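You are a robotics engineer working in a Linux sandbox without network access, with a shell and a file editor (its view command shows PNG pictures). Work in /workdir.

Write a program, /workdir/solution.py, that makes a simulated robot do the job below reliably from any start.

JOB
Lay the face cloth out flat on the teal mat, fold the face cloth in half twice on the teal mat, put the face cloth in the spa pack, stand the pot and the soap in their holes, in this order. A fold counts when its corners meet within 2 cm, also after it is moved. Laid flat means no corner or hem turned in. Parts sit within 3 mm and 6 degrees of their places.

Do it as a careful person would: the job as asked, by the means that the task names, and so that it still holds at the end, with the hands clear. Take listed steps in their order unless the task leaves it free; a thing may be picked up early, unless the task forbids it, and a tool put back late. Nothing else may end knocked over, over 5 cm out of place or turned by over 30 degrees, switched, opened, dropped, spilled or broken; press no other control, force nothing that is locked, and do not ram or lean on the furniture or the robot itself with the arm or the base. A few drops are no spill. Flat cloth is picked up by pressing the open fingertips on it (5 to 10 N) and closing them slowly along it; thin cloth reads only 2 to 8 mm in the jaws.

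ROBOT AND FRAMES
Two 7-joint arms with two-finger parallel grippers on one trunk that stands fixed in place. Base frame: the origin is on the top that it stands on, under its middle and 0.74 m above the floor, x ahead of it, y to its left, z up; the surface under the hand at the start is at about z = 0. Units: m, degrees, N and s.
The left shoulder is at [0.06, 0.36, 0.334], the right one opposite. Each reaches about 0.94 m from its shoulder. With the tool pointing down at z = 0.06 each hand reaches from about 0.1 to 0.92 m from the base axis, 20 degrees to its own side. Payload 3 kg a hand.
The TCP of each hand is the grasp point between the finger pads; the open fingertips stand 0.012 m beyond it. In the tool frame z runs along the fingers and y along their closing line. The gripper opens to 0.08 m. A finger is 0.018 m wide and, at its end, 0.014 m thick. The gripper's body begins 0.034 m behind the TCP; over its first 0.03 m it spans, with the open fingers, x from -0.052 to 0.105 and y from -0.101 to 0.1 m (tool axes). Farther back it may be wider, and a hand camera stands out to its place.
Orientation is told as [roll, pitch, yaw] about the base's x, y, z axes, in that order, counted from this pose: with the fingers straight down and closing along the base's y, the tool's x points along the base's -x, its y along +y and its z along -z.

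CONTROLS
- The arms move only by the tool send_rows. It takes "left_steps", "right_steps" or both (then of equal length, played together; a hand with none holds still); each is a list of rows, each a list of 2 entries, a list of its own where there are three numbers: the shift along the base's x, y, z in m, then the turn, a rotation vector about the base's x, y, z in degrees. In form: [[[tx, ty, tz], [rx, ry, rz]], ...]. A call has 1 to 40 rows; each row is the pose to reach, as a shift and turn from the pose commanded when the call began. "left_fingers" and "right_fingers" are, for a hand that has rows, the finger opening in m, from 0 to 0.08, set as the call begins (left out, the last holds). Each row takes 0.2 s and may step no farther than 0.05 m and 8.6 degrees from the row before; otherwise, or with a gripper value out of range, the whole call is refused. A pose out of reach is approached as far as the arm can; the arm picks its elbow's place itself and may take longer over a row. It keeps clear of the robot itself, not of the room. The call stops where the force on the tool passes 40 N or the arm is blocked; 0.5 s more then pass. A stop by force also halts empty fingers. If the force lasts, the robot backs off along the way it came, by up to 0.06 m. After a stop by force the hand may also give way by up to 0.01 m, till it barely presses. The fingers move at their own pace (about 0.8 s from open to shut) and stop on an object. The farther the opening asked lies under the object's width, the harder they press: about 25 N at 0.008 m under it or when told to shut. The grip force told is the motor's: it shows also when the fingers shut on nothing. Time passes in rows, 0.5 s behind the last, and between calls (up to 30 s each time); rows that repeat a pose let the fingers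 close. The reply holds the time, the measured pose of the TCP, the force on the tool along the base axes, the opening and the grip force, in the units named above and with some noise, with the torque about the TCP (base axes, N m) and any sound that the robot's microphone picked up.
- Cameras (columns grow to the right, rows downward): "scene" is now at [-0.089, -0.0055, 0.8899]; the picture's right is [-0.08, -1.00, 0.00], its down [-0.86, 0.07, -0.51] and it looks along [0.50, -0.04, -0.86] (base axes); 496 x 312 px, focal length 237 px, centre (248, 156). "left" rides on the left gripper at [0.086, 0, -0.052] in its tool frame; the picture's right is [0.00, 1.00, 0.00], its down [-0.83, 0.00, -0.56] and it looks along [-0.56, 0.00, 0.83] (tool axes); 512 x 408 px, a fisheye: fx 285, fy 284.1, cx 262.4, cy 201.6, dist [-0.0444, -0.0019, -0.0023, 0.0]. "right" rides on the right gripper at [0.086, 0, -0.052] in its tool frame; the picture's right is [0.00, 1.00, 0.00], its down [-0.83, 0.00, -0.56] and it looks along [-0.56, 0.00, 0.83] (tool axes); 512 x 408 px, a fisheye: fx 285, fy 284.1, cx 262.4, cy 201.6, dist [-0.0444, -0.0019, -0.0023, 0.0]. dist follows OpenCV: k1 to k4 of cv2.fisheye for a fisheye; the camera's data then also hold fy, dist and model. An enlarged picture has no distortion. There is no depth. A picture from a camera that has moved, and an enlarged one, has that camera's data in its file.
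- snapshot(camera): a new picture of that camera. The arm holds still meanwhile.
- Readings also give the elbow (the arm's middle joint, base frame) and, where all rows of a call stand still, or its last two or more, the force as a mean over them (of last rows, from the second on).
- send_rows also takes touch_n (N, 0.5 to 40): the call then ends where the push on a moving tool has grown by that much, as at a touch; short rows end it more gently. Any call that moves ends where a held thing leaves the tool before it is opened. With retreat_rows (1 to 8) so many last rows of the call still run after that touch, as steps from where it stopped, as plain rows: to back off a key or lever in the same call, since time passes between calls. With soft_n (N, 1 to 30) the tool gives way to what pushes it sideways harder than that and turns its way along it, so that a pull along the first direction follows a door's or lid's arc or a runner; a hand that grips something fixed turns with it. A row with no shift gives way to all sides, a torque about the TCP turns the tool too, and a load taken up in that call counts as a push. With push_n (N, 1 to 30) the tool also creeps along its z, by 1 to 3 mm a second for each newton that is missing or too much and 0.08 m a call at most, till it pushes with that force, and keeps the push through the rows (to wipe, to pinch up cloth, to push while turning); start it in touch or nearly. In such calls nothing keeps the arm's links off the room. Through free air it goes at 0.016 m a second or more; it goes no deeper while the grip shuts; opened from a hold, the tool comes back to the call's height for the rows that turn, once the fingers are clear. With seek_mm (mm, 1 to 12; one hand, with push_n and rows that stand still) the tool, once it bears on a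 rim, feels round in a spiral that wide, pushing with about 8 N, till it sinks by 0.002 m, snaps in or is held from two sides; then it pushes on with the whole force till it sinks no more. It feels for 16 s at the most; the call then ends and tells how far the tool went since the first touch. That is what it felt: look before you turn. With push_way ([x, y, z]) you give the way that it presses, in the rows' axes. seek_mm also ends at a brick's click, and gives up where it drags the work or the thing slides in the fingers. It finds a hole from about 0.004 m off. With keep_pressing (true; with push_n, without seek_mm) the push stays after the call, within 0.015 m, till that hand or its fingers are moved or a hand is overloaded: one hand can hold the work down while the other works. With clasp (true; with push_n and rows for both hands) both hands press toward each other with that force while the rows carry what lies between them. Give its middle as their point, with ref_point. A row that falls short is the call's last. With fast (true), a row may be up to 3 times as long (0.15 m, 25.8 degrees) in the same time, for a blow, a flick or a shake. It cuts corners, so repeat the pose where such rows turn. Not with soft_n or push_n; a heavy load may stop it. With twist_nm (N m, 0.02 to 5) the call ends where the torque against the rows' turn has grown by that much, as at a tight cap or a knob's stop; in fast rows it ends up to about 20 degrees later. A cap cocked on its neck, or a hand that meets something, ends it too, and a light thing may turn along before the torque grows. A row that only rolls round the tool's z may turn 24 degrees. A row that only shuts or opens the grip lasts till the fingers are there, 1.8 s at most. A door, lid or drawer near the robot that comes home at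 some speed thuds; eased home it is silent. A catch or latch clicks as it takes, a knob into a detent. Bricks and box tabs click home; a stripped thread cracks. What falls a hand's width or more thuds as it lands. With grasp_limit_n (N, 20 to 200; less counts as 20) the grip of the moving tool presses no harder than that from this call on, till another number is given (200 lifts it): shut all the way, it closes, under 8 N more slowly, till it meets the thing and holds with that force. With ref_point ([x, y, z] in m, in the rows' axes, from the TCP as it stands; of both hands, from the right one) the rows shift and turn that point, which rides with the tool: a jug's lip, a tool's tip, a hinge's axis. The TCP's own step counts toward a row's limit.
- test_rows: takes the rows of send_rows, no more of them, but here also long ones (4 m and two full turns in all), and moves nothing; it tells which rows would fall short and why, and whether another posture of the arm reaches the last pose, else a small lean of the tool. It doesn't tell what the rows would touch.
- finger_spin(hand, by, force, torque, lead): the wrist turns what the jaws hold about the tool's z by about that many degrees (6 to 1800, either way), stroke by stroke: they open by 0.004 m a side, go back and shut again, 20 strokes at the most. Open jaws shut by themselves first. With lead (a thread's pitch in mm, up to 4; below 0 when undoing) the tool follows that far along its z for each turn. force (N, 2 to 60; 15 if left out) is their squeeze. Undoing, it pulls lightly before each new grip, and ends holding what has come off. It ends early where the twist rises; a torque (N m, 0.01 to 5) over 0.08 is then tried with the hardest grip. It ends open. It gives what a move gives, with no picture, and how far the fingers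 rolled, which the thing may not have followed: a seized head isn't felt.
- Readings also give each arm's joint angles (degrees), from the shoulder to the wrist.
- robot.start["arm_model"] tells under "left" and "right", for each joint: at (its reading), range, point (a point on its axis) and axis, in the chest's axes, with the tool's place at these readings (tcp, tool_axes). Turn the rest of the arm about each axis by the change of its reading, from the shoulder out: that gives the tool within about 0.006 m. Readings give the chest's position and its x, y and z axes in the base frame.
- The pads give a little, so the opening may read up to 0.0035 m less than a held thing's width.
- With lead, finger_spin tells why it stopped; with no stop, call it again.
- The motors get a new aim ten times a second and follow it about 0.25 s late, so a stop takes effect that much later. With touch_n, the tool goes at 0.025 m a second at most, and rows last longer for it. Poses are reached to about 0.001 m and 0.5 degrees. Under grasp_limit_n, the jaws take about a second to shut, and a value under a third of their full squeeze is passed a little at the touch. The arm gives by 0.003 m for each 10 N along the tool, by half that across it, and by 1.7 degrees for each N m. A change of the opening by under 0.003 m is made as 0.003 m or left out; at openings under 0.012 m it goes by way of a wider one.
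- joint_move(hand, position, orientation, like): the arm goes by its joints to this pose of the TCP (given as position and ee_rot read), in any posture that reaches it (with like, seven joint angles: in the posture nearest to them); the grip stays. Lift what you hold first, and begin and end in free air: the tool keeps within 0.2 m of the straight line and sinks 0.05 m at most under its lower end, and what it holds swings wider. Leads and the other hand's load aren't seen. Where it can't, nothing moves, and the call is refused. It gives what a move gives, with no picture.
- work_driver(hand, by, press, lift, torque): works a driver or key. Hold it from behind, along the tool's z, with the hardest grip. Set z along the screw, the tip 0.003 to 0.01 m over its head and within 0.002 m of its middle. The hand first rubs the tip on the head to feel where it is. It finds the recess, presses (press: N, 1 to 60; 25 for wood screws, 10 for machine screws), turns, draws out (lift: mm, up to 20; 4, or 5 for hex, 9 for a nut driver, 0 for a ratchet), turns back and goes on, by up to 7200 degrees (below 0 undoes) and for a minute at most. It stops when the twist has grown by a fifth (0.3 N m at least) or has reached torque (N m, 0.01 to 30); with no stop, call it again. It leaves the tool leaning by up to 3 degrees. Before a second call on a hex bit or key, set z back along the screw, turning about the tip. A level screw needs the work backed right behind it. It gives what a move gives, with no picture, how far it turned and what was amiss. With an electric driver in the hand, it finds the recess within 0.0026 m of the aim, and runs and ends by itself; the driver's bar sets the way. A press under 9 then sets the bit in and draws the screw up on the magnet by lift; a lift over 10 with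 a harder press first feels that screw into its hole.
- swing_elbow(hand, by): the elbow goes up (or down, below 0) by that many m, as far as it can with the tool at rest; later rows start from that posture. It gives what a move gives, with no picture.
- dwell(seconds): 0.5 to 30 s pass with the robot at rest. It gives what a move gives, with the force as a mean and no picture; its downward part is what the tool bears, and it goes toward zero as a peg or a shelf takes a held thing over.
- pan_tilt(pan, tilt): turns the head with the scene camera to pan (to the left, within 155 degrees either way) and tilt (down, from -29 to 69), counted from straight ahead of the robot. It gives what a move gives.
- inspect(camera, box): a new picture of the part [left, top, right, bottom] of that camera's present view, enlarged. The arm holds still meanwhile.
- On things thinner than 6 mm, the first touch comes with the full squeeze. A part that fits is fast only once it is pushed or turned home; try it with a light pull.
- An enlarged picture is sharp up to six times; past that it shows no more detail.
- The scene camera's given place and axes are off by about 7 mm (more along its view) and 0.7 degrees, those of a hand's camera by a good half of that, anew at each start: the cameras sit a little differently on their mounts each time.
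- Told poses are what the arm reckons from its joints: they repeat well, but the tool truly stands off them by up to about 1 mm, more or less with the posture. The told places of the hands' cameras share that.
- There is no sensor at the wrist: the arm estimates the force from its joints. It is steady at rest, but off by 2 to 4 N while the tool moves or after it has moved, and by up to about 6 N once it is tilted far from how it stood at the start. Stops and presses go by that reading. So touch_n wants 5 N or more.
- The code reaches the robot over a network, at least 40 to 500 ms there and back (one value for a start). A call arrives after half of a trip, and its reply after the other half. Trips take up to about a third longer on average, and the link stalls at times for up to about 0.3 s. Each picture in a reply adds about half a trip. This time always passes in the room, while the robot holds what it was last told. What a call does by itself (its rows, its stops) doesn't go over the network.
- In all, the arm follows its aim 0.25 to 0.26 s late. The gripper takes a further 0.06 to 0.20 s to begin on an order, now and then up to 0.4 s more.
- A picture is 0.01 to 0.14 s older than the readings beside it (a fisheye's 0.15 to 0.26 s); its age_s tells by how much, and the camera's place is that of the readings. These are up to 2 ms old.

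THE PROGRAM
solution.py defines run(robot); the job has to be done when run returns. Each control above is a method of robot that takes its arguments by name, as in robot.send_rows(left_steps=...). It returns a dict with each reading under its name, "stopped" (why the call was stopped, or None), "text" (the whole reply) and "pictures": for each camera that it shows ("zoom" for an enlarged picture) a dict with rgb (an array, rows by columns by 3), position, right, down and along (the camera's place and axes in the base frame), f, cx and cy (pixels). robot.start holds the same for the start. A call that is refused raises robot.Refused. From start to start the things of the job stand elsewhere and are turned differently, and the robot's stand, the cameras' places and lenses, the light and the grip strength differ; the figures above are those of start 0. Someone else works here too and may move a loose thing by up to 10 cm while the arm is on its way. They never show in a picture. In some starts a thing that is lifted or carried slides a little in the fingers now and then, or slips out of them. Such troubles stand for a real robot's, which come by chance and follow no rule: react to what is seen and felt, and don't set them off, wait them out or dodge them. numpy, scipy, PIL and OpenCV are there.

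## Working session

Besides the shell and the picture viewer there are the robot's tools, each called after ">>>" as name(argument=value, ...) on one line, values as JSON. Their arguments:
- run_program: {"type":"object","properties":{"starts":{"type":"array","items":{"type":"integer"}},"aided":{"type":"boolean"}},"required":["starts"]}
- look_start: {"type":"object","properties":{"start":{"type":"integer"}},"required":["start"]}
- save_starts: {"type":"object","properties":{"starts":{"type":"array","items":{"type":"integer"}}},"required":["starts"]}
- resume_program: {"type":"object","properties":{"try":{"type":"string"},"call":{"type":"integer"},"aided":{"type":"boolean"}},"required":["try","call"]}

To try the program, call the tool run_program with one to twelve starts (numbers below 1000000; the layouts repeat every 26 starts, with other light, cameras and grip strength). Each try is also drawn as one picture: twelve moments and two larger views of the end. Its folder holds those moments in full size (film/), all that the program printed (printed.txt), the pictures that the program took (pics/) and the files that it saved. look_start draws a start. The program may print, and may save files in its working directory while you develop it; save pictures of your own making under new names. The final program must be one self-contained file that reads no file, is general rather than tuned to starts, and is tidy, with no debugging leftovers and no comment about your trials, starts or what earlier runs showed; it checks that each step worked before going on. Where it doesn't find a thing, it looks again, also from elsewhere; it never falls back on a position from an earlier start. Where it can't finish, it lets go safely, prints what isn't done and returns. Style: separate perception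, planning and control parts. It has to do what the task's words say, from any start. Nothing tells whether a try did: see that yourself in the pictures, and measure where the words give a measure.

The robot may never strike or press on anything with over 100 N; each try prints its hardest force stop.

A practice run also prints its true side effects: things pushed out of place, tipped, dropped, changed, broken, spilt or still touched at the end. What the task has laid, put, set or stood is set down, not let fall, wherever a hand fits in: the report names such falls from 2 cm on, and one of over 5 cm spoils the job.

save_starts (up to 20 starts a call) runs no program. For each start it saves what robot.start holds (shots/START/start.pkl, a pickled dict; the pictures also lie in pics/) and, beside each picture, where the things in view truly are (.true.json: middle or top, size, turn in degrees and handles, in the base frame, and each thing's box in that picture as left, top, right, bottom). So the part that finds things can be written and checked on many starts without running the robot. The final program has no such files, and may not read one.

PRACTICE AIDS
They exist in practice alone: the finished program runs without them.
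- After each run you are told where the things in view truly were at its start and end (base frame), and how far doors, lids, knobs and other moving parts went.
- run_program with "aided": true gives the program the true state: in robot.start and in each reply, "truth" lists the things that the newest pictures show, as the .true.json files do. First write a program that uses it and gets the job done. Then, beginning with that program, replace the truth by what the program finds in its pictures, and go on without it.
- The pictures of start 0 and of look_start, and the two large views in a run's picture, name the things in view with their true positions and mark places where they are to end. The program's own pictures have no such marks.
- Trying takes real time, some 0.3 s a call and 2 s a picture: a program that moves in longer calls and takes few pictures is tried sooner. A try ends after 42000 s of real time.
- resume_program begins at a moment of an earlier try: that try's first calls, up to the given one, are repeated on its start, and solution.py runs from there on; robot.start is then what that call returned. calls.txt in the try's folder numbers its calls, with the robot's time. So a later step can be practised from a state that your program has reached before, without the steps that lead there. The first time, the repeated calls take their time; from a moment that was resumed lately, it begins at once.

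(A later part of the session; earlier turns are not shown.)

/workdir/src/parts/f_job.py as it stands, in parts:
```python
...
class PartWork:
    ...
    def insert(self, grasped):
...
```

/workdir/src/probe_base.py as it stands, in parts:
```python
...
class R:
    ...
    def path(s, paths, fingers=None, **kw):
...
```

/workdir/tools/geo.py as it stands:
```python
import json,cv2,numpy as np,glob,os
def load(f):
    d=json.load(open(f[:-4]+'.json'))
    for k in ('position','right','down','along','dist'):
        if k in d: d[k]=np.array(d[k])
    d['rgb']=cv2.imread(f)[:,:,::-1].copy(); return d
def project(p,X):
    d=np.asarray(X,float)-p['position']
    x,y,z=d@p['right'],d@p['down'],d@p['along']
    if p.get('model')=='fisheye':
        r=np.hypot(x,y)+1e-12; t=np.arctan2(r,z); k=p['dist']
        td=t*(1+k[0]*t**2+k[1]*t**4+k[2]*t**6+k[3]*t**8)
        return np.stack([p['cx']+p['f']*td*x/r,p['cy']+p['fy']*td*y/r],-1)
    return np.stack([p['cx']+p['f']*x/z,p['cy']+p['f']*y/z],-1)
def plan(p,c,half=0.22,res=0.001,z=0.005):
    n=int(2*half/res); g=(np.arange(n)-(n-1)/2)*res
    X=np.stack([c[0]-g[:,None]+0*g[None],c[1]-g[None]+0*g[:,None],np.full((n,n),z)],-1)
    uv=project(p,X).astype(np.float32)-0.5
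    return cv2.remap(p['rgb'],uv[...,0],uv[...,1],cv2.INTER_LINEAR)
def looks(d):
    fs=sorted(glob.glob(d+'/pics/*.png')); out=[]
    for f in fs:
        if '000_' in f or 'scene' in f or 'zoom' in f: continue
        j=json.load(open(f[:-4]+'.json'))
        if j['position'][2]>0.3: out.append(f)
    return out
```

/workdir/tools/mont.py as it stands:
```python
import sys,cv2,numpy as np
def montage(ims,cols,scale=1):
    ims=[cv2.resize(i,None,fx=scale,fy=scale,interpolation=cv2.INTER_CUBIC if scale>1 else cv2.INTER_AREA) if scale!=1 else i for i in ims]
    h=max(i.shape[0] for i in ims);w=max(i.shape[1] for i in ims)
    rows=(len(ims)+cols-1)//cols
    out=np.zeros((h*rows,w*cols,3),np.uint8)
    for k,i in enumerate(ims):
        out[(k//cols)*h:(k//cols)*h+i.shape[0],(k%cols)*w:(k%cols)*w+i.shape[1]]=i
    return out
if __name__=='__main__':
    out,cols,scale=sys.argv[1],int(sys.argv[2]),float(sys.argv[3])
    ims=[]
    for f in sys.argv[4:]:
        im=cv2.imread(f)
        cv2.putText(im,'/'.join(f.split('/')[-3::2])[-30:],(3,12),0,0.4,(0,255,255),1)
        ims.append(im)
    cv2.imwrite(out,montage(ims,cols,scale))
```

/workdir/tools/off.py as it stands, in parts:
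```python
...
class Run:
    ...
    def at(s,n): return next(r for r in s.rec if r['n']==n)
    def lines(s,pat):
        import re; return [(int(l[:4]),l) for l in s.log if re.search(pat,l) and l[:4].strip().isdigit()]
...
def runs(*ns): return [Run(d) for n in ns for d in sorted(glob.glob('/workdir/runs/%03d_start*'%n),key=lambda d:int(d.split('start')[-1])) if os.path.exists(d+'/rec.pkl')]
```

```bash
cd /workdir; for s in 159 162 163 165; do echo "== $s"; grep -E ">>|cloth area|SETBACK|pinch|TXT" runs/035_start$s/log.txt | cut -c1-230; done; cat tools/off.py tools/stacks.py tools/film.py tools/dry.py
```

```text
== 159
   0    0.0 >> survey
  18   24.7 >> lay_from_tray
  42   77.1 pinch l [371, -334, 21] w3.8 g11
  51   94.2 pinch r [492, -242, 27] w8.0 g26
  61  110.7 cloth area 0.503 corners [([606, -209], 85), ([684, -12], 130), ([667, 29], 95), ([414, 41], 81), ([467, -130], 124), ([501, -159], 129)]  TRUE open 0.54 top 40 c0-c3 [-169, 42, -22] c1-c2 [-9, -72, 2]
  61  110.7 >> lay_again
  67  120.0 pinch l [640, 6, 24] w4.3 g27 r [593, -182, 19] w8.8 g27
  76  134.9 cloth area 0.557 corners [([548, -140], 110), ([666, -130], 103), ([638, 150], 89), ([395, 10], 82)]  TRUE open 0.59 top 35 c0-c3 [-179, -130, 0] c1-c2 [6, -105, 2]
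  76  134.9 >> lay_again
  81  144.3 pinch l [621, 129, 19] w8.2 g20 r [643, -116, 16] w7.2 g20
  90  158.8 cloth area 0.549 corners [([653, -175], 90), ([655, 118], 92), ([608, 135], 63), ([410, 32], 81), ([506, -128], 126), ([541, -162], 96)]  TRUE open 0.57 top 36 c0-c3 [-192, -109, 0] c1-c2 [10, -103, 3]
  90  158.8 >> lay_again
  95  168.5 pinch l [634, 101, 17] w5.8 g21 r [633, -157, 17] w6.6 g16
 103  181.1 cloth area 0.579 corners [([648, -144], 79), ([658, 147], 135), ([632, 188], 82), ([387, 17], 79), ([503, -119], 125)]  TRUE open 0.60 top 35 c0-c3 [-245, -170, -2] c1-c2 [-42, -91, 4]
 103  181.1 >> draw_out
 109  193.3 pinch l [638, 116, 19] w7.4 g24
 109  193.3 >> drape
 116  206.4 cloth area 0.440 corners [([646, -48], 64), ([509, 139], 82), ([310, 37], 97)]  TRUE open 0.48 top 38 c0-c3 [137, 76, 2] c1-c2 [127, -138, -35]
 116  206.4 >> lay_again
 130  233.9 pinch l [339, 27, 21] w6.6 g5 r [601, -45, 18] w3.8 g27
 131  238.3 SETBACK the fingers lost their hold
 133  242.6 >> drape
 140  255.2 cloth area 0.363 corners [([450, -63], 128), ([606, -50], 95), ([642, 51], 111), ([626, 90], 144), ([591, 121], 106), ([319, -18], 35)]  TRUE open 0.40 top 37 c0-c3 [-36, -100, -1] c1-c2 [-180, -49, 13]
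 140  255.2 >> lay_again
 145  264.8 pinch l [588, 95, 22] w8.3 g27 r [369, -7, 19] w6.2 g16
 154  280.3 cloth area 0.653 corners [([585, -31], 92), ([449, 205], 86), ([329, 144], 108), ([329, -173], 53)]  TRUE open 0.69 top 29 sides [133, 285, 288, 272] mid [461, 17]
 154  280.3 SETBACK the cloth does not lie flat
== 162
   0    0.0 >> survey
  18   28.3 >> lay_from_tray
  25   40.1    TXT test_rows left hand would fall short: row 7, 8 (row 7: the arm would meet the robot's body; short by 0.02 m and 0.0 degrees; no clear posture reaches the last pose from here; it do
  33   55.2 pinch l [199, -277, 20] w4.3 g28
  40   72.6    TXT send_rows right hand out of reach, approached as far as the arm can: row 3 (row 3: joint 3, 7 at its end (1 is at the shoulder); short by 0.01 m and 0.0 degrees)
  40   72.6 SETBACK a pose is out of reach
  42   74.7    TXT send_rows right hand out of reach, approached as far as the arm can: row 1 (row 1: the arm would meet the other arm; short by 0.016 m and 0.0 degrees)
  42   74.7 SETBACK a pose is out of reach
  42   74.7 >> unwind
  45   84.8 >> drape
  52   99.5 cloth area 0.382 corners [([569, -87], 98), ([649, 10], 96), ([588, 98], 118), ([343, 4], 118), ([367, -38], 61)]  TRUE open 0.43 top 43 c0-c3 [220, -11, 20] c1-c2 [69, 35, 1]
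  52   99.5 >> lay_again
  53   99.5    TXT test_rows left hand would fall short: row 2, 8, 9 (row 2: the arm would meet the other arm; short by 0.034 m and 12.0 degrees; another posture of the arm reaches the last pose)
  66  126.8 pinch l [612, 20, 18] w7.0 g15 r [381, -1, 19] w6.6 g18
  75  145.0 cloth area 0.414 corners [([686, -165], 43), ([672, 108], 76), ([497, 14], 112), ([491, -44], 127)]  TRUE open 0.44 top 40 c0-c3 [-115, 116, 0] c1-c2 [152, 55, 12]
  75  145.0 >> lay_again
  80  154.7 pinch l [653, 90, 21] w8.2 g19 r [647, -161, 19] w7.4 g24
  89  169.8 cloth area 0.521 corners [([653, -187], 73), ([665, 141], 115), ([555, 190], 79), ([459, -66], 100)]  TRUE open 0.55 top 32 c0-c3 [-195, 131, 0] c1-c2 [46, 131, -6]
  89  169.8 >> lay_again
  94  179.8 pinch l [643, 124, 18] w5.1 g28 r [636, -157, 16] w4.3 g28
 103  194.1 cloth area 0.621 corners [([668, -180], 62), ([662, 150], 118), ([544, 200], 89), ([417, -52], 83)]  TRUE open 0.65 top 32 c0-c3 [-240, 136, -17] c1-c2 [32, 137, 6]
 103  194.1 >> lay_again
 104  194.1    TXT test_rows left hand would fall short: row 2, 3, 7 (row 2: the arm would meet the other arm; short by 0.075 m and 18.0 degrees; another posture of the arm reaches the last pose)
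 109  204.2 pinch l [641, 132, 18] w4.7 g28 r [649, -144, 17] w6.6 g16
 118  220.2 cloth area 0.620 corners [([688, -172], 39), ([665, 159], 114), ([538, 200], 87), ([427, -53], 82)]  TRUE open 0.65 top 32 c0-c3 [-248, 127, -16] c1-c2 [11, 137, 2]
 118  220.2 >> lay_again
 119  220.2    TXT test_rows left hand would fall short: row 2, 3 (row 2: the arm would meet the other arm; short by 0.085 m and 21.0 degrees; another posture of the arm reaches the last pose)
 124  230.2 pinch l [643, 139, 18] w5.1 g28 r [659, -144, 16] w4.3 g17
 133  246.7 cloth area 0.647 corners [([652, -157], 92), ([658, 162], 114), ([525, 203], 89), ([409, -53], 83)]  TRUE open 0.68 top 35 sides [233, 281, 135, 244] mid [519, 14]
 133  246.7 >> lay_again
 140  263.0 pinch l [637, 145, 18] w6.6 g6 r [633, -131, 17] w7.4 g15
 149  279.2 cloth area 0.640 corners [([634, -203], 86), ([669, 128], 106), ([525, 187], 85), ([420, -94], 82)]  TRUE open 0.67 top 22 sides [237, 298, 111, 293] mid [528, -9]
 149  279.2 SETBACK the cloth does not lie flat
== 163
   0    0.0 >> survey
  18   27.3 >> lay_from_tray
  40   79.0 pinch l [421, -315, 20] w4.2 g23
  57  111.9 pinch r [529, -271, 20] w5.1 g20
  67  131.2 cloth area 0.496 corners [([589, -213], 84), ([676, 39], 124), ([608, 93], 78), ([424, 26], 82), ([529, -187], 88)]  TRUE open 0.51 top 49 c0-c3 [-185, -67, -1] c1-c2 [31, -112, 2]
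  67  131.2 >> lay_again
  72  141.6 pinch l [652, 36, 17] w6.7 g15 r [526, -139, 19] w7.8 g22
  81  157.6 cloth area 0.463 corners [([622, -164], 117), ([678, -119], 120), ([675, 125], 37), ([657, 139], 70), ([607, 161], 77), ([487, 25], 89), ([462, -79], 83)]  TRUE open 0.50 top 45 c0-c3 [-143, -237, -3] c1-c2 [82, -150, 
  81  157.6 >> lay_again
  88  172.3 pinch l [622, 136, 16] w7.4 g5 r [489, -76, 16] w4.8 g13
  97  188.1 cloth area 0.899 corners [([592, -134], 82), ([634, 153], 94), ([333, 138], 86), ([346, -160], 79)]  TRUE open 0.95 top 25 sides [297, 243, 288, 299] mid [478, -1]
  97  188.1 >> lay_again
 108  206.8 pinch l [613, 137, 16] w4.5 g14 r [582, -92, 20] w6.6 g23
 117  223.8 cloth area 0.802 corners [([670, -152], 80), ([665, 98], 70), ([379, 74], 89), ([425, -223], 81)]  TRUE open 0.83 top 47 sides [297, 254, 250, 280] mid [534, -50]
 117  223.8 >> lay_again
 124  240.0 pinch l [405, 61, 15] w4.5 g23 r [442, -204, 16] w7.2 g3
 125  243.5 SETBACK the fingers lost their hold
 127  247.5 >> drape
 134  259.7 cloth area 0.550 corners [([732, -44], 86), ([662, 81], 116), ([485, 98], 133), ([348, -33], 87), ([428, -70], 119)]  TRUE open 0.58 top 40 c0-c3 [167, 51, 0] c1-c2 [203, -50, -2]
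 134  259.7 >> draw_out
 142  279.1 pinch l [701, -37, 15] w7.7 g4
 142  279.1 >> drape
 149  293.1 cloth area 0.560 corners [([573, -108], 117), ([676, 44], 133), ([599, 137], 114), ([310, 8], 72)]  TRUE open 0.60 top 36 c0-c3 [-35, -1, 5] c1-c2 [-286, -28, 15]
 149  293.1 >> lay_again
 156  309.6 pinch l [345, 6, 16] w4.2 g23 r [566, -82, 18] w4.5 g23
 165  327.2 cloth area 0.734 corners [([544, -196], 93), ([619, 92], 89), ([415, 152], 117), ([376, 138], 111), ([359, -151], 106)]  TRUE open 0.76 top 22 sides [99, 296, 206, 292] mid [512, -22]
 165  327.2 SETBACK the cloth does not lie flat
== 165
   0    0.0 >> survey
  18   28.5 >> lay_from_tray
  40   81.2 pinch l [268, -282, 20] w4.1 g37
  49   99.2 pinch r [416, -253, 24] w3.8 g37
  59  117.7 cloth area 0.797 corners [([627, -164], 93), ([633, 125], 91), ([370, 106], 84), ([417, -191], 86)]  TRUE open 0.82 top 33 sides [226, 298, 148, 265] mid [486, -27]
  59  117.7 >> lay_again
  64  129.2 pinch l [614, 110, 18] w8.6 g38 r [607, -147, 20] w7.4 g26
  73  145.4 cloth area 0.759 corners [([665, -152], 98), ([651, 141], 76), ([398, 112], 83), ([447, -186], 82)]  TRUE open 0.79 top 26 sides [223, 298, 147, 285] mid [514, -21]
  73  145.4 >> lay_again
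  78  156.8 pinch l [421, 99, 16] w4.1 g37 r [467, -167, 16] w6.5 g26
  86  170.0 cloth area 0.950 corners [([649, -152], 92), ([614, 134], 103), ([350, 147], 87), ([349, -149], 87)]  TRUE open 0.99 top 21 sides [237, 299, 298, 286] mid [483, -7]
  86  170.0 >> lay_again
  93  186.3 pinch l [596, 115, 18] w7.0 g25 r [626, -138, 16] w6.2 g4
 102  202.6 cloth area 0.903 corners [([652, -153], 84), ([652, 136], 104), ([399, 192], 80), ([358, -106], 88)]  TRUE open 0.93 top 21 sides [218, 303, 295, 287] mid [504, 16]
 102  202.6 >> lay_again
 109  218.8 pinch l [418, 172, 16] w5.5 g6 r [382, -93, 16] w5.8 g5
 111  223.5 SETBACK the fingers lost their hold
 113  228.4 >> drape
 114  231.3 SETBACK the fingers lost their hold
 119  238.1 cloth area 0.279 corners [([728, 81], 89), ([604, 81], 112), ([543, -63], 129), ([559, -95], 97)]  TRUE open 0.30 top 61 c0-c3 [-186, -149, 0] c1-c2 [11, 9, 11]
 119  238.1 >> draw_out
 131  262.8 pinch l [696, 49, 22] w4.3 g37
 131  262.8 >> drape
 138  276.8 cloth area 0.294 corners [([502, -126], 95), ([559, -1], 79), ([461, 79], 67), ([326, -2], 111)]  TRUE open 0.32 top 56 c0-c3 [15, -63, 5] c1-c2 [-14, 10, -5]
 138  276.8 >> lay_again
 138  276.8 >> draw_out
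 152  308.6 pinch l [515, -11, 22] w8.4 g29
 152  308.6 >> drape
 159  322.8 cloth area 0.395 corners [([549, -77], 85), ([666, -54], 82), ([664, -16], 114), ([334, -15], 120)]  TRUE open 0.43 top 41 c0-c3 [98, -109, -22] c1-c2 [160, -56, -17]
 159  322.8 SETBACK the cloth does not lie flat
"""Offline helpers: load the program's parts and saved pictures."""
import sys,glob,json,os,types,numpy as np,cv2
sys.path.insert(0,'/workdir/tools')
from geo import load
from mont import montage
from scipy.spatial.transform import Rotation as Rot
M=types.ModuleType('M'); sys.modules['M']=M
exec(compile(''.join(open(f).read() for f in sorted(glob.glob('/workdir/src/parts/[a-y]_*.py'))),'main','exec'),M.__dict__)
CAM=np.array([[0,1,0],[-0.829,0,-0.559],[-0.559,0,0.829]]); DOWN=np.diag([-1.,1,-1])
def view(f,cams):
    p=load(f); kind=f[:-4].split('_')[-1]
    if kind in('scene','zoom'): return M.View(p,cams['scene'])
    T=np.array([p['right'],p['down'],p['along']]).T@CAM
    return M.View(p,cams[kind],Rot.from_matrix(T@DOWN))
def cams(): return {k:M.Camera() for k in('scene','left','right')}
def truth(s,n,k='centre'):
    return next((t for t in json.load(open(f'/workdir/shots/{s%26}/pics/000_scene.true.json'))['things'] if t['name']==n and k in t),None)
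def plan(v,c,half,res,z):
    n=int(2*half/res); g=(np.arange(n)-(n-1)/2)*res
    X=np.stack([c[0]-g[:,None]+0*g[None],c[1]-g[None]+0*g[:,None],np.full((n,n),z)],-1)
    uv=v.project(X).astype(np.float32)-0.5
    im=cv2.remap(np.asarray(v.picture['rgb'],np.uint8),uv[...,0],uv[...,1],cv2.INTER_CUBIC)[:,:,::-1].copy()
    return im,(lambda p:(int(round((c[1]-p[1])/res+(n-1)/2)),int(round((c[0]-p[0])/res+(n-1)/2))))
import pickle
class Run:
    """A try made with the development wrapper."""
    def __init__(s,d):
        s.d=d if d.startswith('/') else '/workdir/runs/'+d; s.start=int(s.d.split('start')[-1]); R=pickle.load(open(s.d+'/rec.pkl','rb')); s.rec=R['rec']; s.notes=R.get('notes')
        s.cams={k:M.Camera(c,m) for k,(c,m) in R['cams'].items()}; s.log=open(s.d+'/log.txt').read().split('\n')
        fs=sorted((f for f in glob.glob(s.d+'/pics/*.png') if not os.path.basename(f).startswith('000_')),key=lambda f:int(os.path.basename(f).split('_')[0]))
        if 'VAR 0' in s.log[0]: fs=fs[-len(s.rec):]
        for r,f in zip(s.rec,fs):
            assert f[:-4].split('_')[-1]==('zoom' if r['control']=='inspect' else r['camera']),(f,r['n'],r['camera'])
            r['file']=f
    def file(s,r): return r['file']
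    def view(s,r): return M.View(load(s.file(r)),s.cams[r['camera']],None if r['pose'] is None else M.orientation(r['pose']))
    def at(s,n): return next(r for r in s.rec if r['n']==n)
    def lines(s,pat):
        import re; return [(int(l[:4]),l) for l in s.log if re.search(pat,l) and l[:4].strip().isdigit()]
def tru(r,name,key='centre'): return next((t for t in r['truth'] if t['name']==name and key in t),None)
def runs(*ns): return [Run(d) for n in ns for d in sorted(glob.glob('/workdir/runs/%03d_start*'%n),key=lambda d:int(d.split('start')[-1])) if os.path.exists(d+'/rec.pkl')]
"""stacks.py RUN PATTERN [cols]: plan views of the zooms at log lines matching the pattern, with true corners."""
import sys,re; sys.path.insert(0,'/workdir/tools')
from off import *
ims=[]
for R in runs(int(sys.argv[1])):
    for n,l in R.lines(sys.argv[2]):
        r=[r for r in R.rec if r['n']<=n and r['control']=='inspect'][-1]; t=tru(r,'face cloth')
        if not t: continue
        c=np.array(t['centre'][:2]); im,px=plan(R.view(r),c,0.105,0.0007,0.018)
        im=np.clip((im.astype(float)-40)*1.35,0,255).astype(np.uint8)
        for i,q in enumerate(t['own_corners']): cv2.circle(im,px(q),2,(0,255,255),-1); cv2.putText(im,'%d'%i,px(q),0,0.4,(0,255,255),1)
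        m=re.search(r'SPREAD (\d+)',l); cv2.putText(im,'%d:%d %s'%(R.start,n,m.group(1) if m else ''),(3,14),0,0.5,(255,255,255),1); ims.append(im)
k=int(sys.argv[3]) if len(sys.argv)>3 else 6
ims+=[np.zeros_like(ims[0])]*(-len(ims)%k)
cv2.imwrite('/workdir/view/m.png',np.vstack([np.hstack(ims[i:i+k]) for i in range(0,len(ims),k)]))
"""film.py RUN...: the watcher's pictures of resumed tries, one row each."""
import sys; sys.path.insert(0,'/workdir/tools')
from off import *
import glob
rows=[]; W=int(os.environ.get('W',6))
for n in map(int,sys.argv[1:]):
  for R in runs(n):
    ims=[]
    for r in R.rec:
        if r['camera']=='right' and r['control']=='snapshot':
            im=cv2.imread(r['file'])[::-1,::-1]; im=im[60:330,96:416]
            im=np.clip((im.astype(float)-15)*1.25,0,255).astype(np.uint8); im=cv2.resize(im,None,fx=1.15,fy=1.15,interpolation=cv2.INTER_CUBIC)
            cv2.putText(im,'%d %s'%(n,r['tag']),(3,14),0,0.5,(0,255,255),1); ims.append(im)
    z=[r for r in R.rec if r['control']=='inspect' and tru(r,'face cloth')]
    for r in z[-1:]:
        t=tru(r,'face cloth'); im,px=plan(R.view(r),np.array(t['centre'][:2]),0.105,0.0007,0.018)
        for i,q in enumerate(t['own_corners']): cv2.circle(im,px(q),2,(0,255,255),-1); cv2.putText(im,'%d'%i,px(q),0,0.4,(0,255,255),1)
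        ims.append(im)
    rows+=ims+[np.zeros((1,1,3),np.uint8)]*(-len(ims)%W)
cv2.imwrite('/workdir/view/m.png',montage(rows,W))
"""Dry run of solution.py against a fake robot with a crude renderer (catches python errors and refused rows)."""
import sys,os,pickle,json,runpy,numpy as np,cv2
from scipy.spatial.transform import Rotation as Rot
st=sys.argv[1]; FAIL=float(os.environ.get('FAIL',0)); rng=np.random.default_rng(int(os.environ.get('SEED',0)))
U=lambda a:np.array([np.cos(np.radians(a)),np.sin(np.radians(a))])
CAM=np.array([[0,1,0],[-0.829,0,-0.559],[-0.559,0,0.829]]); DOWN=np.diag([-1.,1,-1]); H=('left','right')
def loc(P,c,yaw): d=P-c; return d@U(yaw),d@U(yaw+90)
def box(P,c,yaw,sx,sy): a,b=loc(P,c,yaw); return (abs(a)<sx/2)&(abs(b)<sy/2)
class Fake:
    class Refused(Exception): pass
    def __init__(s):
        s.start=pickle.load(open('/workdir/shots/%d/start.pkl'%(int(st)%26),'rb'))
        T=json.load(open('/workdir/shots/%d/pics/000_scene.true.json'%(int(st)%26)))['things']
        g=lambda n,k='centre':next(([np.array(t[k][:2]),t.get('yaw',0),0.0] for t in T if t['name']==n and k in t),None)
        s.mat=g('teal mat','top'); s.tray=g('face cloth tray') or [g('face cloth')[0],90,0]; s.pack=g('spa pack'); s.pot=g('night cream pot'); s.soap=g('boxed soap')
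        s.cloth=['tray']; s.held={}; s.s=dict(s.start,stopped=None,text='',pictures={}); s.n=0; s.rays={}; s.w={}
    def shape(s):
        k=s.cloth[0]
        if k=='tray': return s.tray[0],s.tray[1],0.17,0.195,0.02
        return (s.cloth[1],s.cloth[2])+{'curl':(.23,.3,.005),'flat':(.298,.3,.005),'strip':(.148,.305,.008),'square':(.155,.16,.02)}[k]
    def render(s,p):
        h,w=p['rgb'].shape[:2]; key=(w,p['f'])
        if key not in s.rays:
            u,v=np.meshgrid(np.arange(w)+.5-p['cx'],np.arange(h)+.5-p['cy']); x,y=u/p['f'],v/p.get('fy',p['f'])
            if p.get('model')=='fisheye':
                td=np.hypot(x,y)+1e-9; t=td.copy()
                for _ in range(8): t=td/(1+sum(k*t**(2*i+2) for i,k in enumerate(p['dist'])))
                s.rays[key]=np.stack([np.sin(t)*x/td,np.sin(t)*y/td,np.cos(t)],-1)
            else: s.rays[key]=np.stack([x,y,np.ones_like(x)],-1)
        D=s.rays[key]@np.array([p['right'],p['down'],p['along']]); o=np.array(p['position']); S=(D[...,:2]/np.maximum(-D[...,2:],1e-3)).astype(np.float32)
        im=np.full((h,w,3),150.); P=lambda z:o[:2]+S*(o[2]-z)
        im[box(P(0),s.mat[0],0,.39,.39)]=(40,95,100); L=[]
        pc,py=s.pack[:2]; hp=pc+U(py)*.1033-U(py+90)*.0516; hs=pc+U(py)*.1033+U(py+90)*.036
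        holes=lambda Q:(np.linalg.norm(Q-hp,axis=-1)<.0195)|box(Q,hs,py,.037,.089)
        L+=[(.004,lambda Q:box(Q,pc,py,.286,.212),(215,210,200)),(.002,lambda Q:box(Q,*s.tray[:2],.19,.21),(150,148,145))]
        for z in(.008,.012,.017,.022): L.append((z,lambda Q:box(Q,pc+U(py)*.103,py,.074,.2)&~holes(Q),(30,75,80)))
        for z in(0,.007,.014,.021,.028,.035): L.append((z,lambda Q:box(Q,pc,py,.286,.212)&~box(Q,pc,py,.276,.202),(70,105,55)))
        L.append((.039,lambda Q:box(Q,*s.tray[:2],.19,.21)&~box(Q,*s.tray[:2],.182,.202),(225,222,220)))
        if 'cloth' not in s.held.values() or s.cloth[0]=='tray': c=s.shape(); L.append((c[4],lambda Q:box(Q,*c[:4]),(200,130,140)))
        for dz in(0,.008,.016,.023,.027,.032): L.append((s.pot[2]+dz,lambda Q:np.linalg.norm(Q-s.pot[0],axis=-1)<.0175,(50,50,110) if dz>.02 else (220,220,220)))
        for dz in(0,.004,.009,.013,.018,.022,.027): L.append((s.soap[2]+dz,lambda Q:box(Q,*s.soap[:2],.033,.085),(200,165,60)))
        for z,f,col in sorted(L,key=lambda l:l[0]): im[f(P(z))]=col
        return cv2.GaussianBlur(im,(0,0),0.6).astype(np.uint8)
    def snapshot(s,camera):
        s.n+=1; p=dict(s.start['pictures'][camera])
        if camera in H:
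            T=Rot.from_euler('xyz',s.s[camera+'_ee_rot'],degrees=True).as_matrix()@DOWN; A=CAM@T.T
            p.update(position=np.array(s.s[camera+'_position'])+T@[.086,0,-.052],right=A[0],down=A[1],along=A[2])
        p['rgb']=s.render(p)
        if os.environ.get('SAVE'): cv2.imwrite('%03d.png'%s.n,p['rgb'][...,::-1])
        c=s.shape(); k=s.cloth[0]; L={'strip':[(.07,-.15),(.08,-.152),(.08,.148),(.07,.15)],'square':[(.07,-.07),(.08,-.07),(.08,-.09),(.07,-.07)]}.get(k,[(-.15,-.15),(.15,-.15),(.15,.15),(-.15,.15)])
        T=[dict(name='face cloth',centre=[*c[0],0],own_corners=[[*(c[0]+l),.005] for l in L],top_z=.02,lies_open={'strip':.5,'square':.28}.get(k,1))]
        return dict(s.s,pictures={camera:p},stopped=None,truth=T)
    def inspect(s,camera,box):
        assert all(isinstance(b,int) for b in box) and box[0]<box[2] and box[1]<box[3]
        r=s.snapshot(camera); return dict(r,pictures={'zoom':r['pictures'][camera]})
    def test_rows(s,**k): json.dumps(k); s.n+=1; return dict(stopped=None,text='left hand would fall short' if rng.random()<FAIL else 'every row is in reach',pictures={})
    def send_rows(s,**k):
        s.n+=1; s.s=dict(s.s,stopped=None); L=set(); json.dumps(k); rel=[]
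        for h in H:
            if h+'_steps' not in k: assert h+'_fingers' not in k; continue
            R=k[h+'_steps']; assert 1<=len(R)<=40; L.add(len(R)); p,q=np.zeros(3),Rot.identity(); p0=np.array(s.s[h+'_position'])
            f=k.get(h+'_fingers')
            if f is not None:
                s.last=f or getattr(s,'last',.08)
                assert 0<=f<=0.08; s.s[h+'_width']=f; s.s[h+'_grip_force']=20 if f==0 else 0
                if f>0 and h in s.held: rel.append((h,s.held.pop(h),p0))
                if f==0 and h in s.held: s.s[h+'_width']=s.w[h]
                elif f==0 and p0[2]<0.045 and rng.random()>FAIL:
                    n=next((n for n in('pot','soap') if np.linalg.norm(getattr(s,n)[0]-p0[:2])<.01),'cloth'); s.held[h]=n
                    s.s[h+'_width']={'pot':.0336,'soap':.0326}.get(n) or {'strip':.009 if s.last>.045 else .004,'square':.016 if s.last>.065 else .009}.get(s.cloth[0],.004); s.w=dict(getattr(s,'w',{}),**{h:s.s[h+'_width']}); s.at=p0
            for a,b in R:
                b=Rot.from_rotvec(b,degrees=True); assert np.linalg.norm(a-p)<=0.05 and np.degrees((b*q.inv()).magnitude())<=8.6,(a,p); p,q=np.array(a),b
            p1=p+p0
            if 'touch_n' in k and h not in s.held:
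                for n,ht in(('pot',.032),('soap',.027)):
                    t=getattr(s,n)
                    if s.s[h+'_width']<.01 and np.linalg.norm(t[0]-p1[:2])<.01 and p1[2]<t[2]+ht+.012: p1[2]=t[2]+ht+.012; s.s['stopped']='touch'
            if abs(p0[2]-.028)<.002 and abs(p1[2]-.028)<.002 and len(R)>2 and h not in s.held and f is None and np.linalg.norm(p)>.005: s.tray[0]=s.tray[0]+np.array(R[-2][0][:2])-R[0][0][:2]
            assert p1[2]>0.008,p1
            s.s[h+'_position']=list(p1); e=(q*Rot.from_euler('xyz',s.s[h+'_ee_rot'],degrees=True)).as_euler('xyz',degrees=True); s.s[h+'_ee_rot']=list(e)
            if s.held.get(h) in('pot','soap'):
                setattr(s,s.held[h],[p1[:2],e[2]+90,max(p1[2]-.0275,0)])
                if rng.random()<FAIL/2: getattr(s,s.held.pop(h))[2]=0; s.s[h+'_width']=0; s.s['stopped']='the held thing left the tool'
            elif h in s.held and rng.random()<FAIL/8: s.held.pop(h); s.s[h+'_width']=0; s.s['stopped']='the held thing left the tool'; s.cloth=['curl',s.mat[0],20]
        for h,n,p0 in rel[:1]:
            if n!='cloth': getattr(s,n)[2]=.008 if box(p0[:2],*s.pack[:2],.28,.21) else 0; continue
            c=s.cloth; site=np.array([.5,s.mat[0][1]+.005])
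            if np.linalg.norm(p0-s.at)<.01 or (len(rel)==2 and c[0]=='strip' and np.linalg.norm(p0[:2]-s.at[:2])<.3 and p0[2]<.03): continue
            if c[0]=='square' and s.w[h]<.012: s.cloth=['strip',site+[.015,0],0] if abs(p0[1]-site[1])>.085 and p0[2]<.026 else c; continue
            if c[0]=='square' and p0[1]<s.mat[0][1]+.19 and p0[2]<.035: s.cloth=['square',p0[:2],0]; continue
            if len(rel)==2: s.cloth=['curl',site,0] if c[0]=='tray' else ['strip',site+[.015,0],0] if c[0]=='flat' and p0[2]<.03 else ['flat',site,2]
            elif c[0]=='strip' and p0[2]<.048 and n=='cloth': s.cloth=['square',c[1]-[0,.075],0]
            elif c[0]=='square' and p0[1]>s.mat[0][1]+.19: s.cloth=['square',s.pack[0]-U(s.pack[1])*.038,s.pack[1]-90]
            else: s.cloth=['curl',site,35]
        assert len(L)==1; s.s['t']+=0.2*L.pop()+0.7
        return s.s
    def __getattr__(s,n):
        assert n in('pan_tilt','dwell','swing_elbow','joint_move'),n
        return lambda **k: s.s
os.makedirs('/tmp/dry_start'+st,exist_ok=True); os.chdir('/tmp/dry_start'+st)
f=Fake(); runpy.run_path('/workdir/solution.py')['run'](f); print('dry ok',f.n,round(f.s['t']),file=sys.stderr)
```

```bash
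cd /workdir; for s in 156 157 158 160 161 164 166 168; do echo "== $s"; grep -A12 ">> fold_twice" runs/035_start$s/log.txt | grep -E "pinch|LAY|gather" | cut -c1-150; done; cat > /tmp/v.py <<'E'
import sys; sys.path.insert(0,'/workdir/tools')
from off import *
ims=[]
for R in runs(35):
    L=R.lines('LAY let go')
    if not L: continue
    n=L[0][0]; r=R.at(n); im=cv2.imread(r['file']); im=np.clip((im.astype(float)-20)*1.3,0,255).astype(np.uint8)
    cv2.putText(im,'%d'%R.start,(3,20),0,0.7,(0,255,255),2); ims.append(cv2.resize(im,None,fx=.8,fy=.8))
cv2.imwrite('/workdir/view/m.png',montage(ims,4))
E
python3 /tmp/v.py
```

```text
== 156
  97  196.7 gather l [490, -226, 18] w8.1 g40
  97  196.7 pinch l [490, -226, 18] w8.1 g40
 102  204.9 LAY let go  top 58 at [81, 132] x [-12, 0, 4, -7] u [-7, 0, 9, -74] z [3, 4, 16, 39] S 84
 113  223.9 LAY turned  top 35 at [70, 70] x [-10, 0, 0, 4] u [-4, 0, -2, -8] z [3, 4, 14, 33] S 14
 136  254.8 LAY ready   top 35 at [70, 70] x [-10, 0, 0, 4] u [-4, 0, -2, -8] z [3, 4, 14, 33] S 14
 140  266.8 gather l [436, -1, 26] w15.6 g42
 140  266.8 pinch l [436, -1, 26] w15.6 g42
== 157
 103  185.1 gather l [490, -120, 18] w8.4 g38
 103  185.1 pinch l [490, -120, 18] w8.4 g38
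 108  192.4 LAY let go  top 64 at [79, 137] x [-8, 0, 3, 0] u [-8, 0, 2, -81] z [3, 6, 17, 28] S 83
 119  209.0 LAY turned  top 60 at [68, 68] x [-8, 0, 2, 6] u [-7, 0, 3, -69] z [3, 6, 45, 27] S 72
 142  234.1 LAY ready   top 60 at [68, 68] x [-8, 0, 2, 6] u [-7, 0, 3, -69] z [3, 6, 45, 27] S 72
== 158
  91  171.6 gather l [491, -176, 19] w8.6 g29
  91  171.6 pinch l [491, -176, 19] w8.6 g29
  96  179.9 LAY let go  top 38 at [82, 136] x [-10, 0, 2, -5] u [-13, 0, 1, -11] z [3, 3, 17, 23] S 18
 104  193.8 LAY turned  top 38 at [74, 80] x [-11, 0, 1, -6] u [-12, 0, 1, -10] z [3, 4, 16, 22] S 18
 127  219.4 LAY ready   top 38 at [75, 80] x [-11, 0, 1, -6] u [-12, 0, 1, -10] z [3, 4, 16, 22] S 18
 131  230.3 gather l [466, -32, 23] w16.6 g36
 131  230.3 pinch l [466, -32, 23] w16.6 g36
== 160
 115  253.4 gather l [489, -122, 17] w8.7 g25
 115  253.4 pinch l [489, -122, 17] w8.7 g25
 120  262.2 LAY let go  top 34 at [77, 135] x [-7, 0, 3, 3] u [-12, 0, 2, -8] z [3, 5, 14, 19] S 17
 128  278.6 LAY turned  top 34 at [71, 75] x [-7, 0, 3, 4] u [-13, 0, 1, -8] z [3, 5, 13, 19] S 17
 151  312.4 LAY ready   top 34 at [72, 74] x [-7, 0, 3, 4] u [-13, 0, 1, -8] z [3, 5, 13, 19] S 17
 155  324.5 gather l [454, 22, 23] w20.8 g25
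 155  324.5 pinch l [454, 22, 23] w20.8 g25
== 161
  97  206.2 gather l [488, -122, 18] w10.5 g22
  97  206.2 pinch l [488, -122, 18] w10.5 g22
 102  215.0 LAY let go  top 32 at [76, 137] x [-2, 0, 0, -4] u [-11, 0, 0, -11] z [3, 6, 15, 21] S 12
 110  232.1 LAY turned  top 32 at [76, 76] x [-2, 0, 0, -4] u [-11, 0, 0, -11] z [3, 6, 15, 21] S 12
 133  268.8 LAY ready   top 32 at [74, 78] x [-2, 0, 0, -4] u [-11, 0, 0, -11] z [3, 6, 15, 21] S 12
 137  281.1 gather l [467, 19, 23] w21.4 g22
 137  281.1 pinch l [467, 19, 23] w21.4 g22
== 164
  83  166.5 gather l [490, -124, 18] w6.6 g24
  83  166.5 pinch l [490, -124, 18] w6.6 g24
  88  179.1 LAY let go  top 59 at [79, 140] x [-10, 0, -4, 0] u [-8, 0, 0, -82] z [3, 4, 24, 33] S 82
  99  197.7 LAY turned  top 50 at [72, 66] x [-11, 0, -3, 3] u [-6, 0, 0, -61] z [3, 5, 48, 31] S 62
 122  229.4 LAY ready   top 50 at [72, 66] x [-11, 0, -3, 3] u [-6, 0, 0, -61] z [3, 5, 48, 31] S 62
== 166
 107  221.0 gather l [490, -129, 17] w8.6 g39
 107  221.0 pinch l [490, -129, 17] w8.6 g39
 112  229.9 LAY let go  top 33 at [82, 133] x [-8, 0, -2, -6] u [-10, 0, 7, -5] z [3, 6, 17, 21] S 18
 120  244.9 LAY turned  top 33 at [76, 71] x [-8, 0, -2, -5] u [-10, 0, 7, -5] z [3, 6, 17, 21] S 18
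 143  275.5 LAY ready   top 33 at [76, 71] x [-8, 0, -2, -5] u [-10, 0, 7, -5] z [3, 6, 17, 21] S 18
 147  286.8 gather l [457, 16, 24] w15.7 g37
 147  286.8 pinch l [457, 16, 24] w15.7 g37
== 168
  89  157.2 gather l [492, -133, 17] w7.7 g40
  89  157.2 pinch l [492, -133, 17] w7.7 g40
  94  165.4 LAY let go  top 61 at [79, 135] x [-5, 0, 2, -10] u [-13, 0, 4, -80] z [3, 5, 17, 31] S 85
 105  181.5 LAY turned  top 49 at [70, 77] x [-4, 0, 3, 0] u [-14, 0, -3, -13] z [3, 5, 36, 37] S 14
 128  206.4 LAY ready   top 49 at [70, 77] x [-4, 0, 3, 0] u [-14, 0, -3, -13] z [3, 5, 36, 37] S 14
 132  216.5 gather l [453, 94, 23] w14.3 g42
 132  216.5 pinch l [453, 94, 23] w14.3 g42
```

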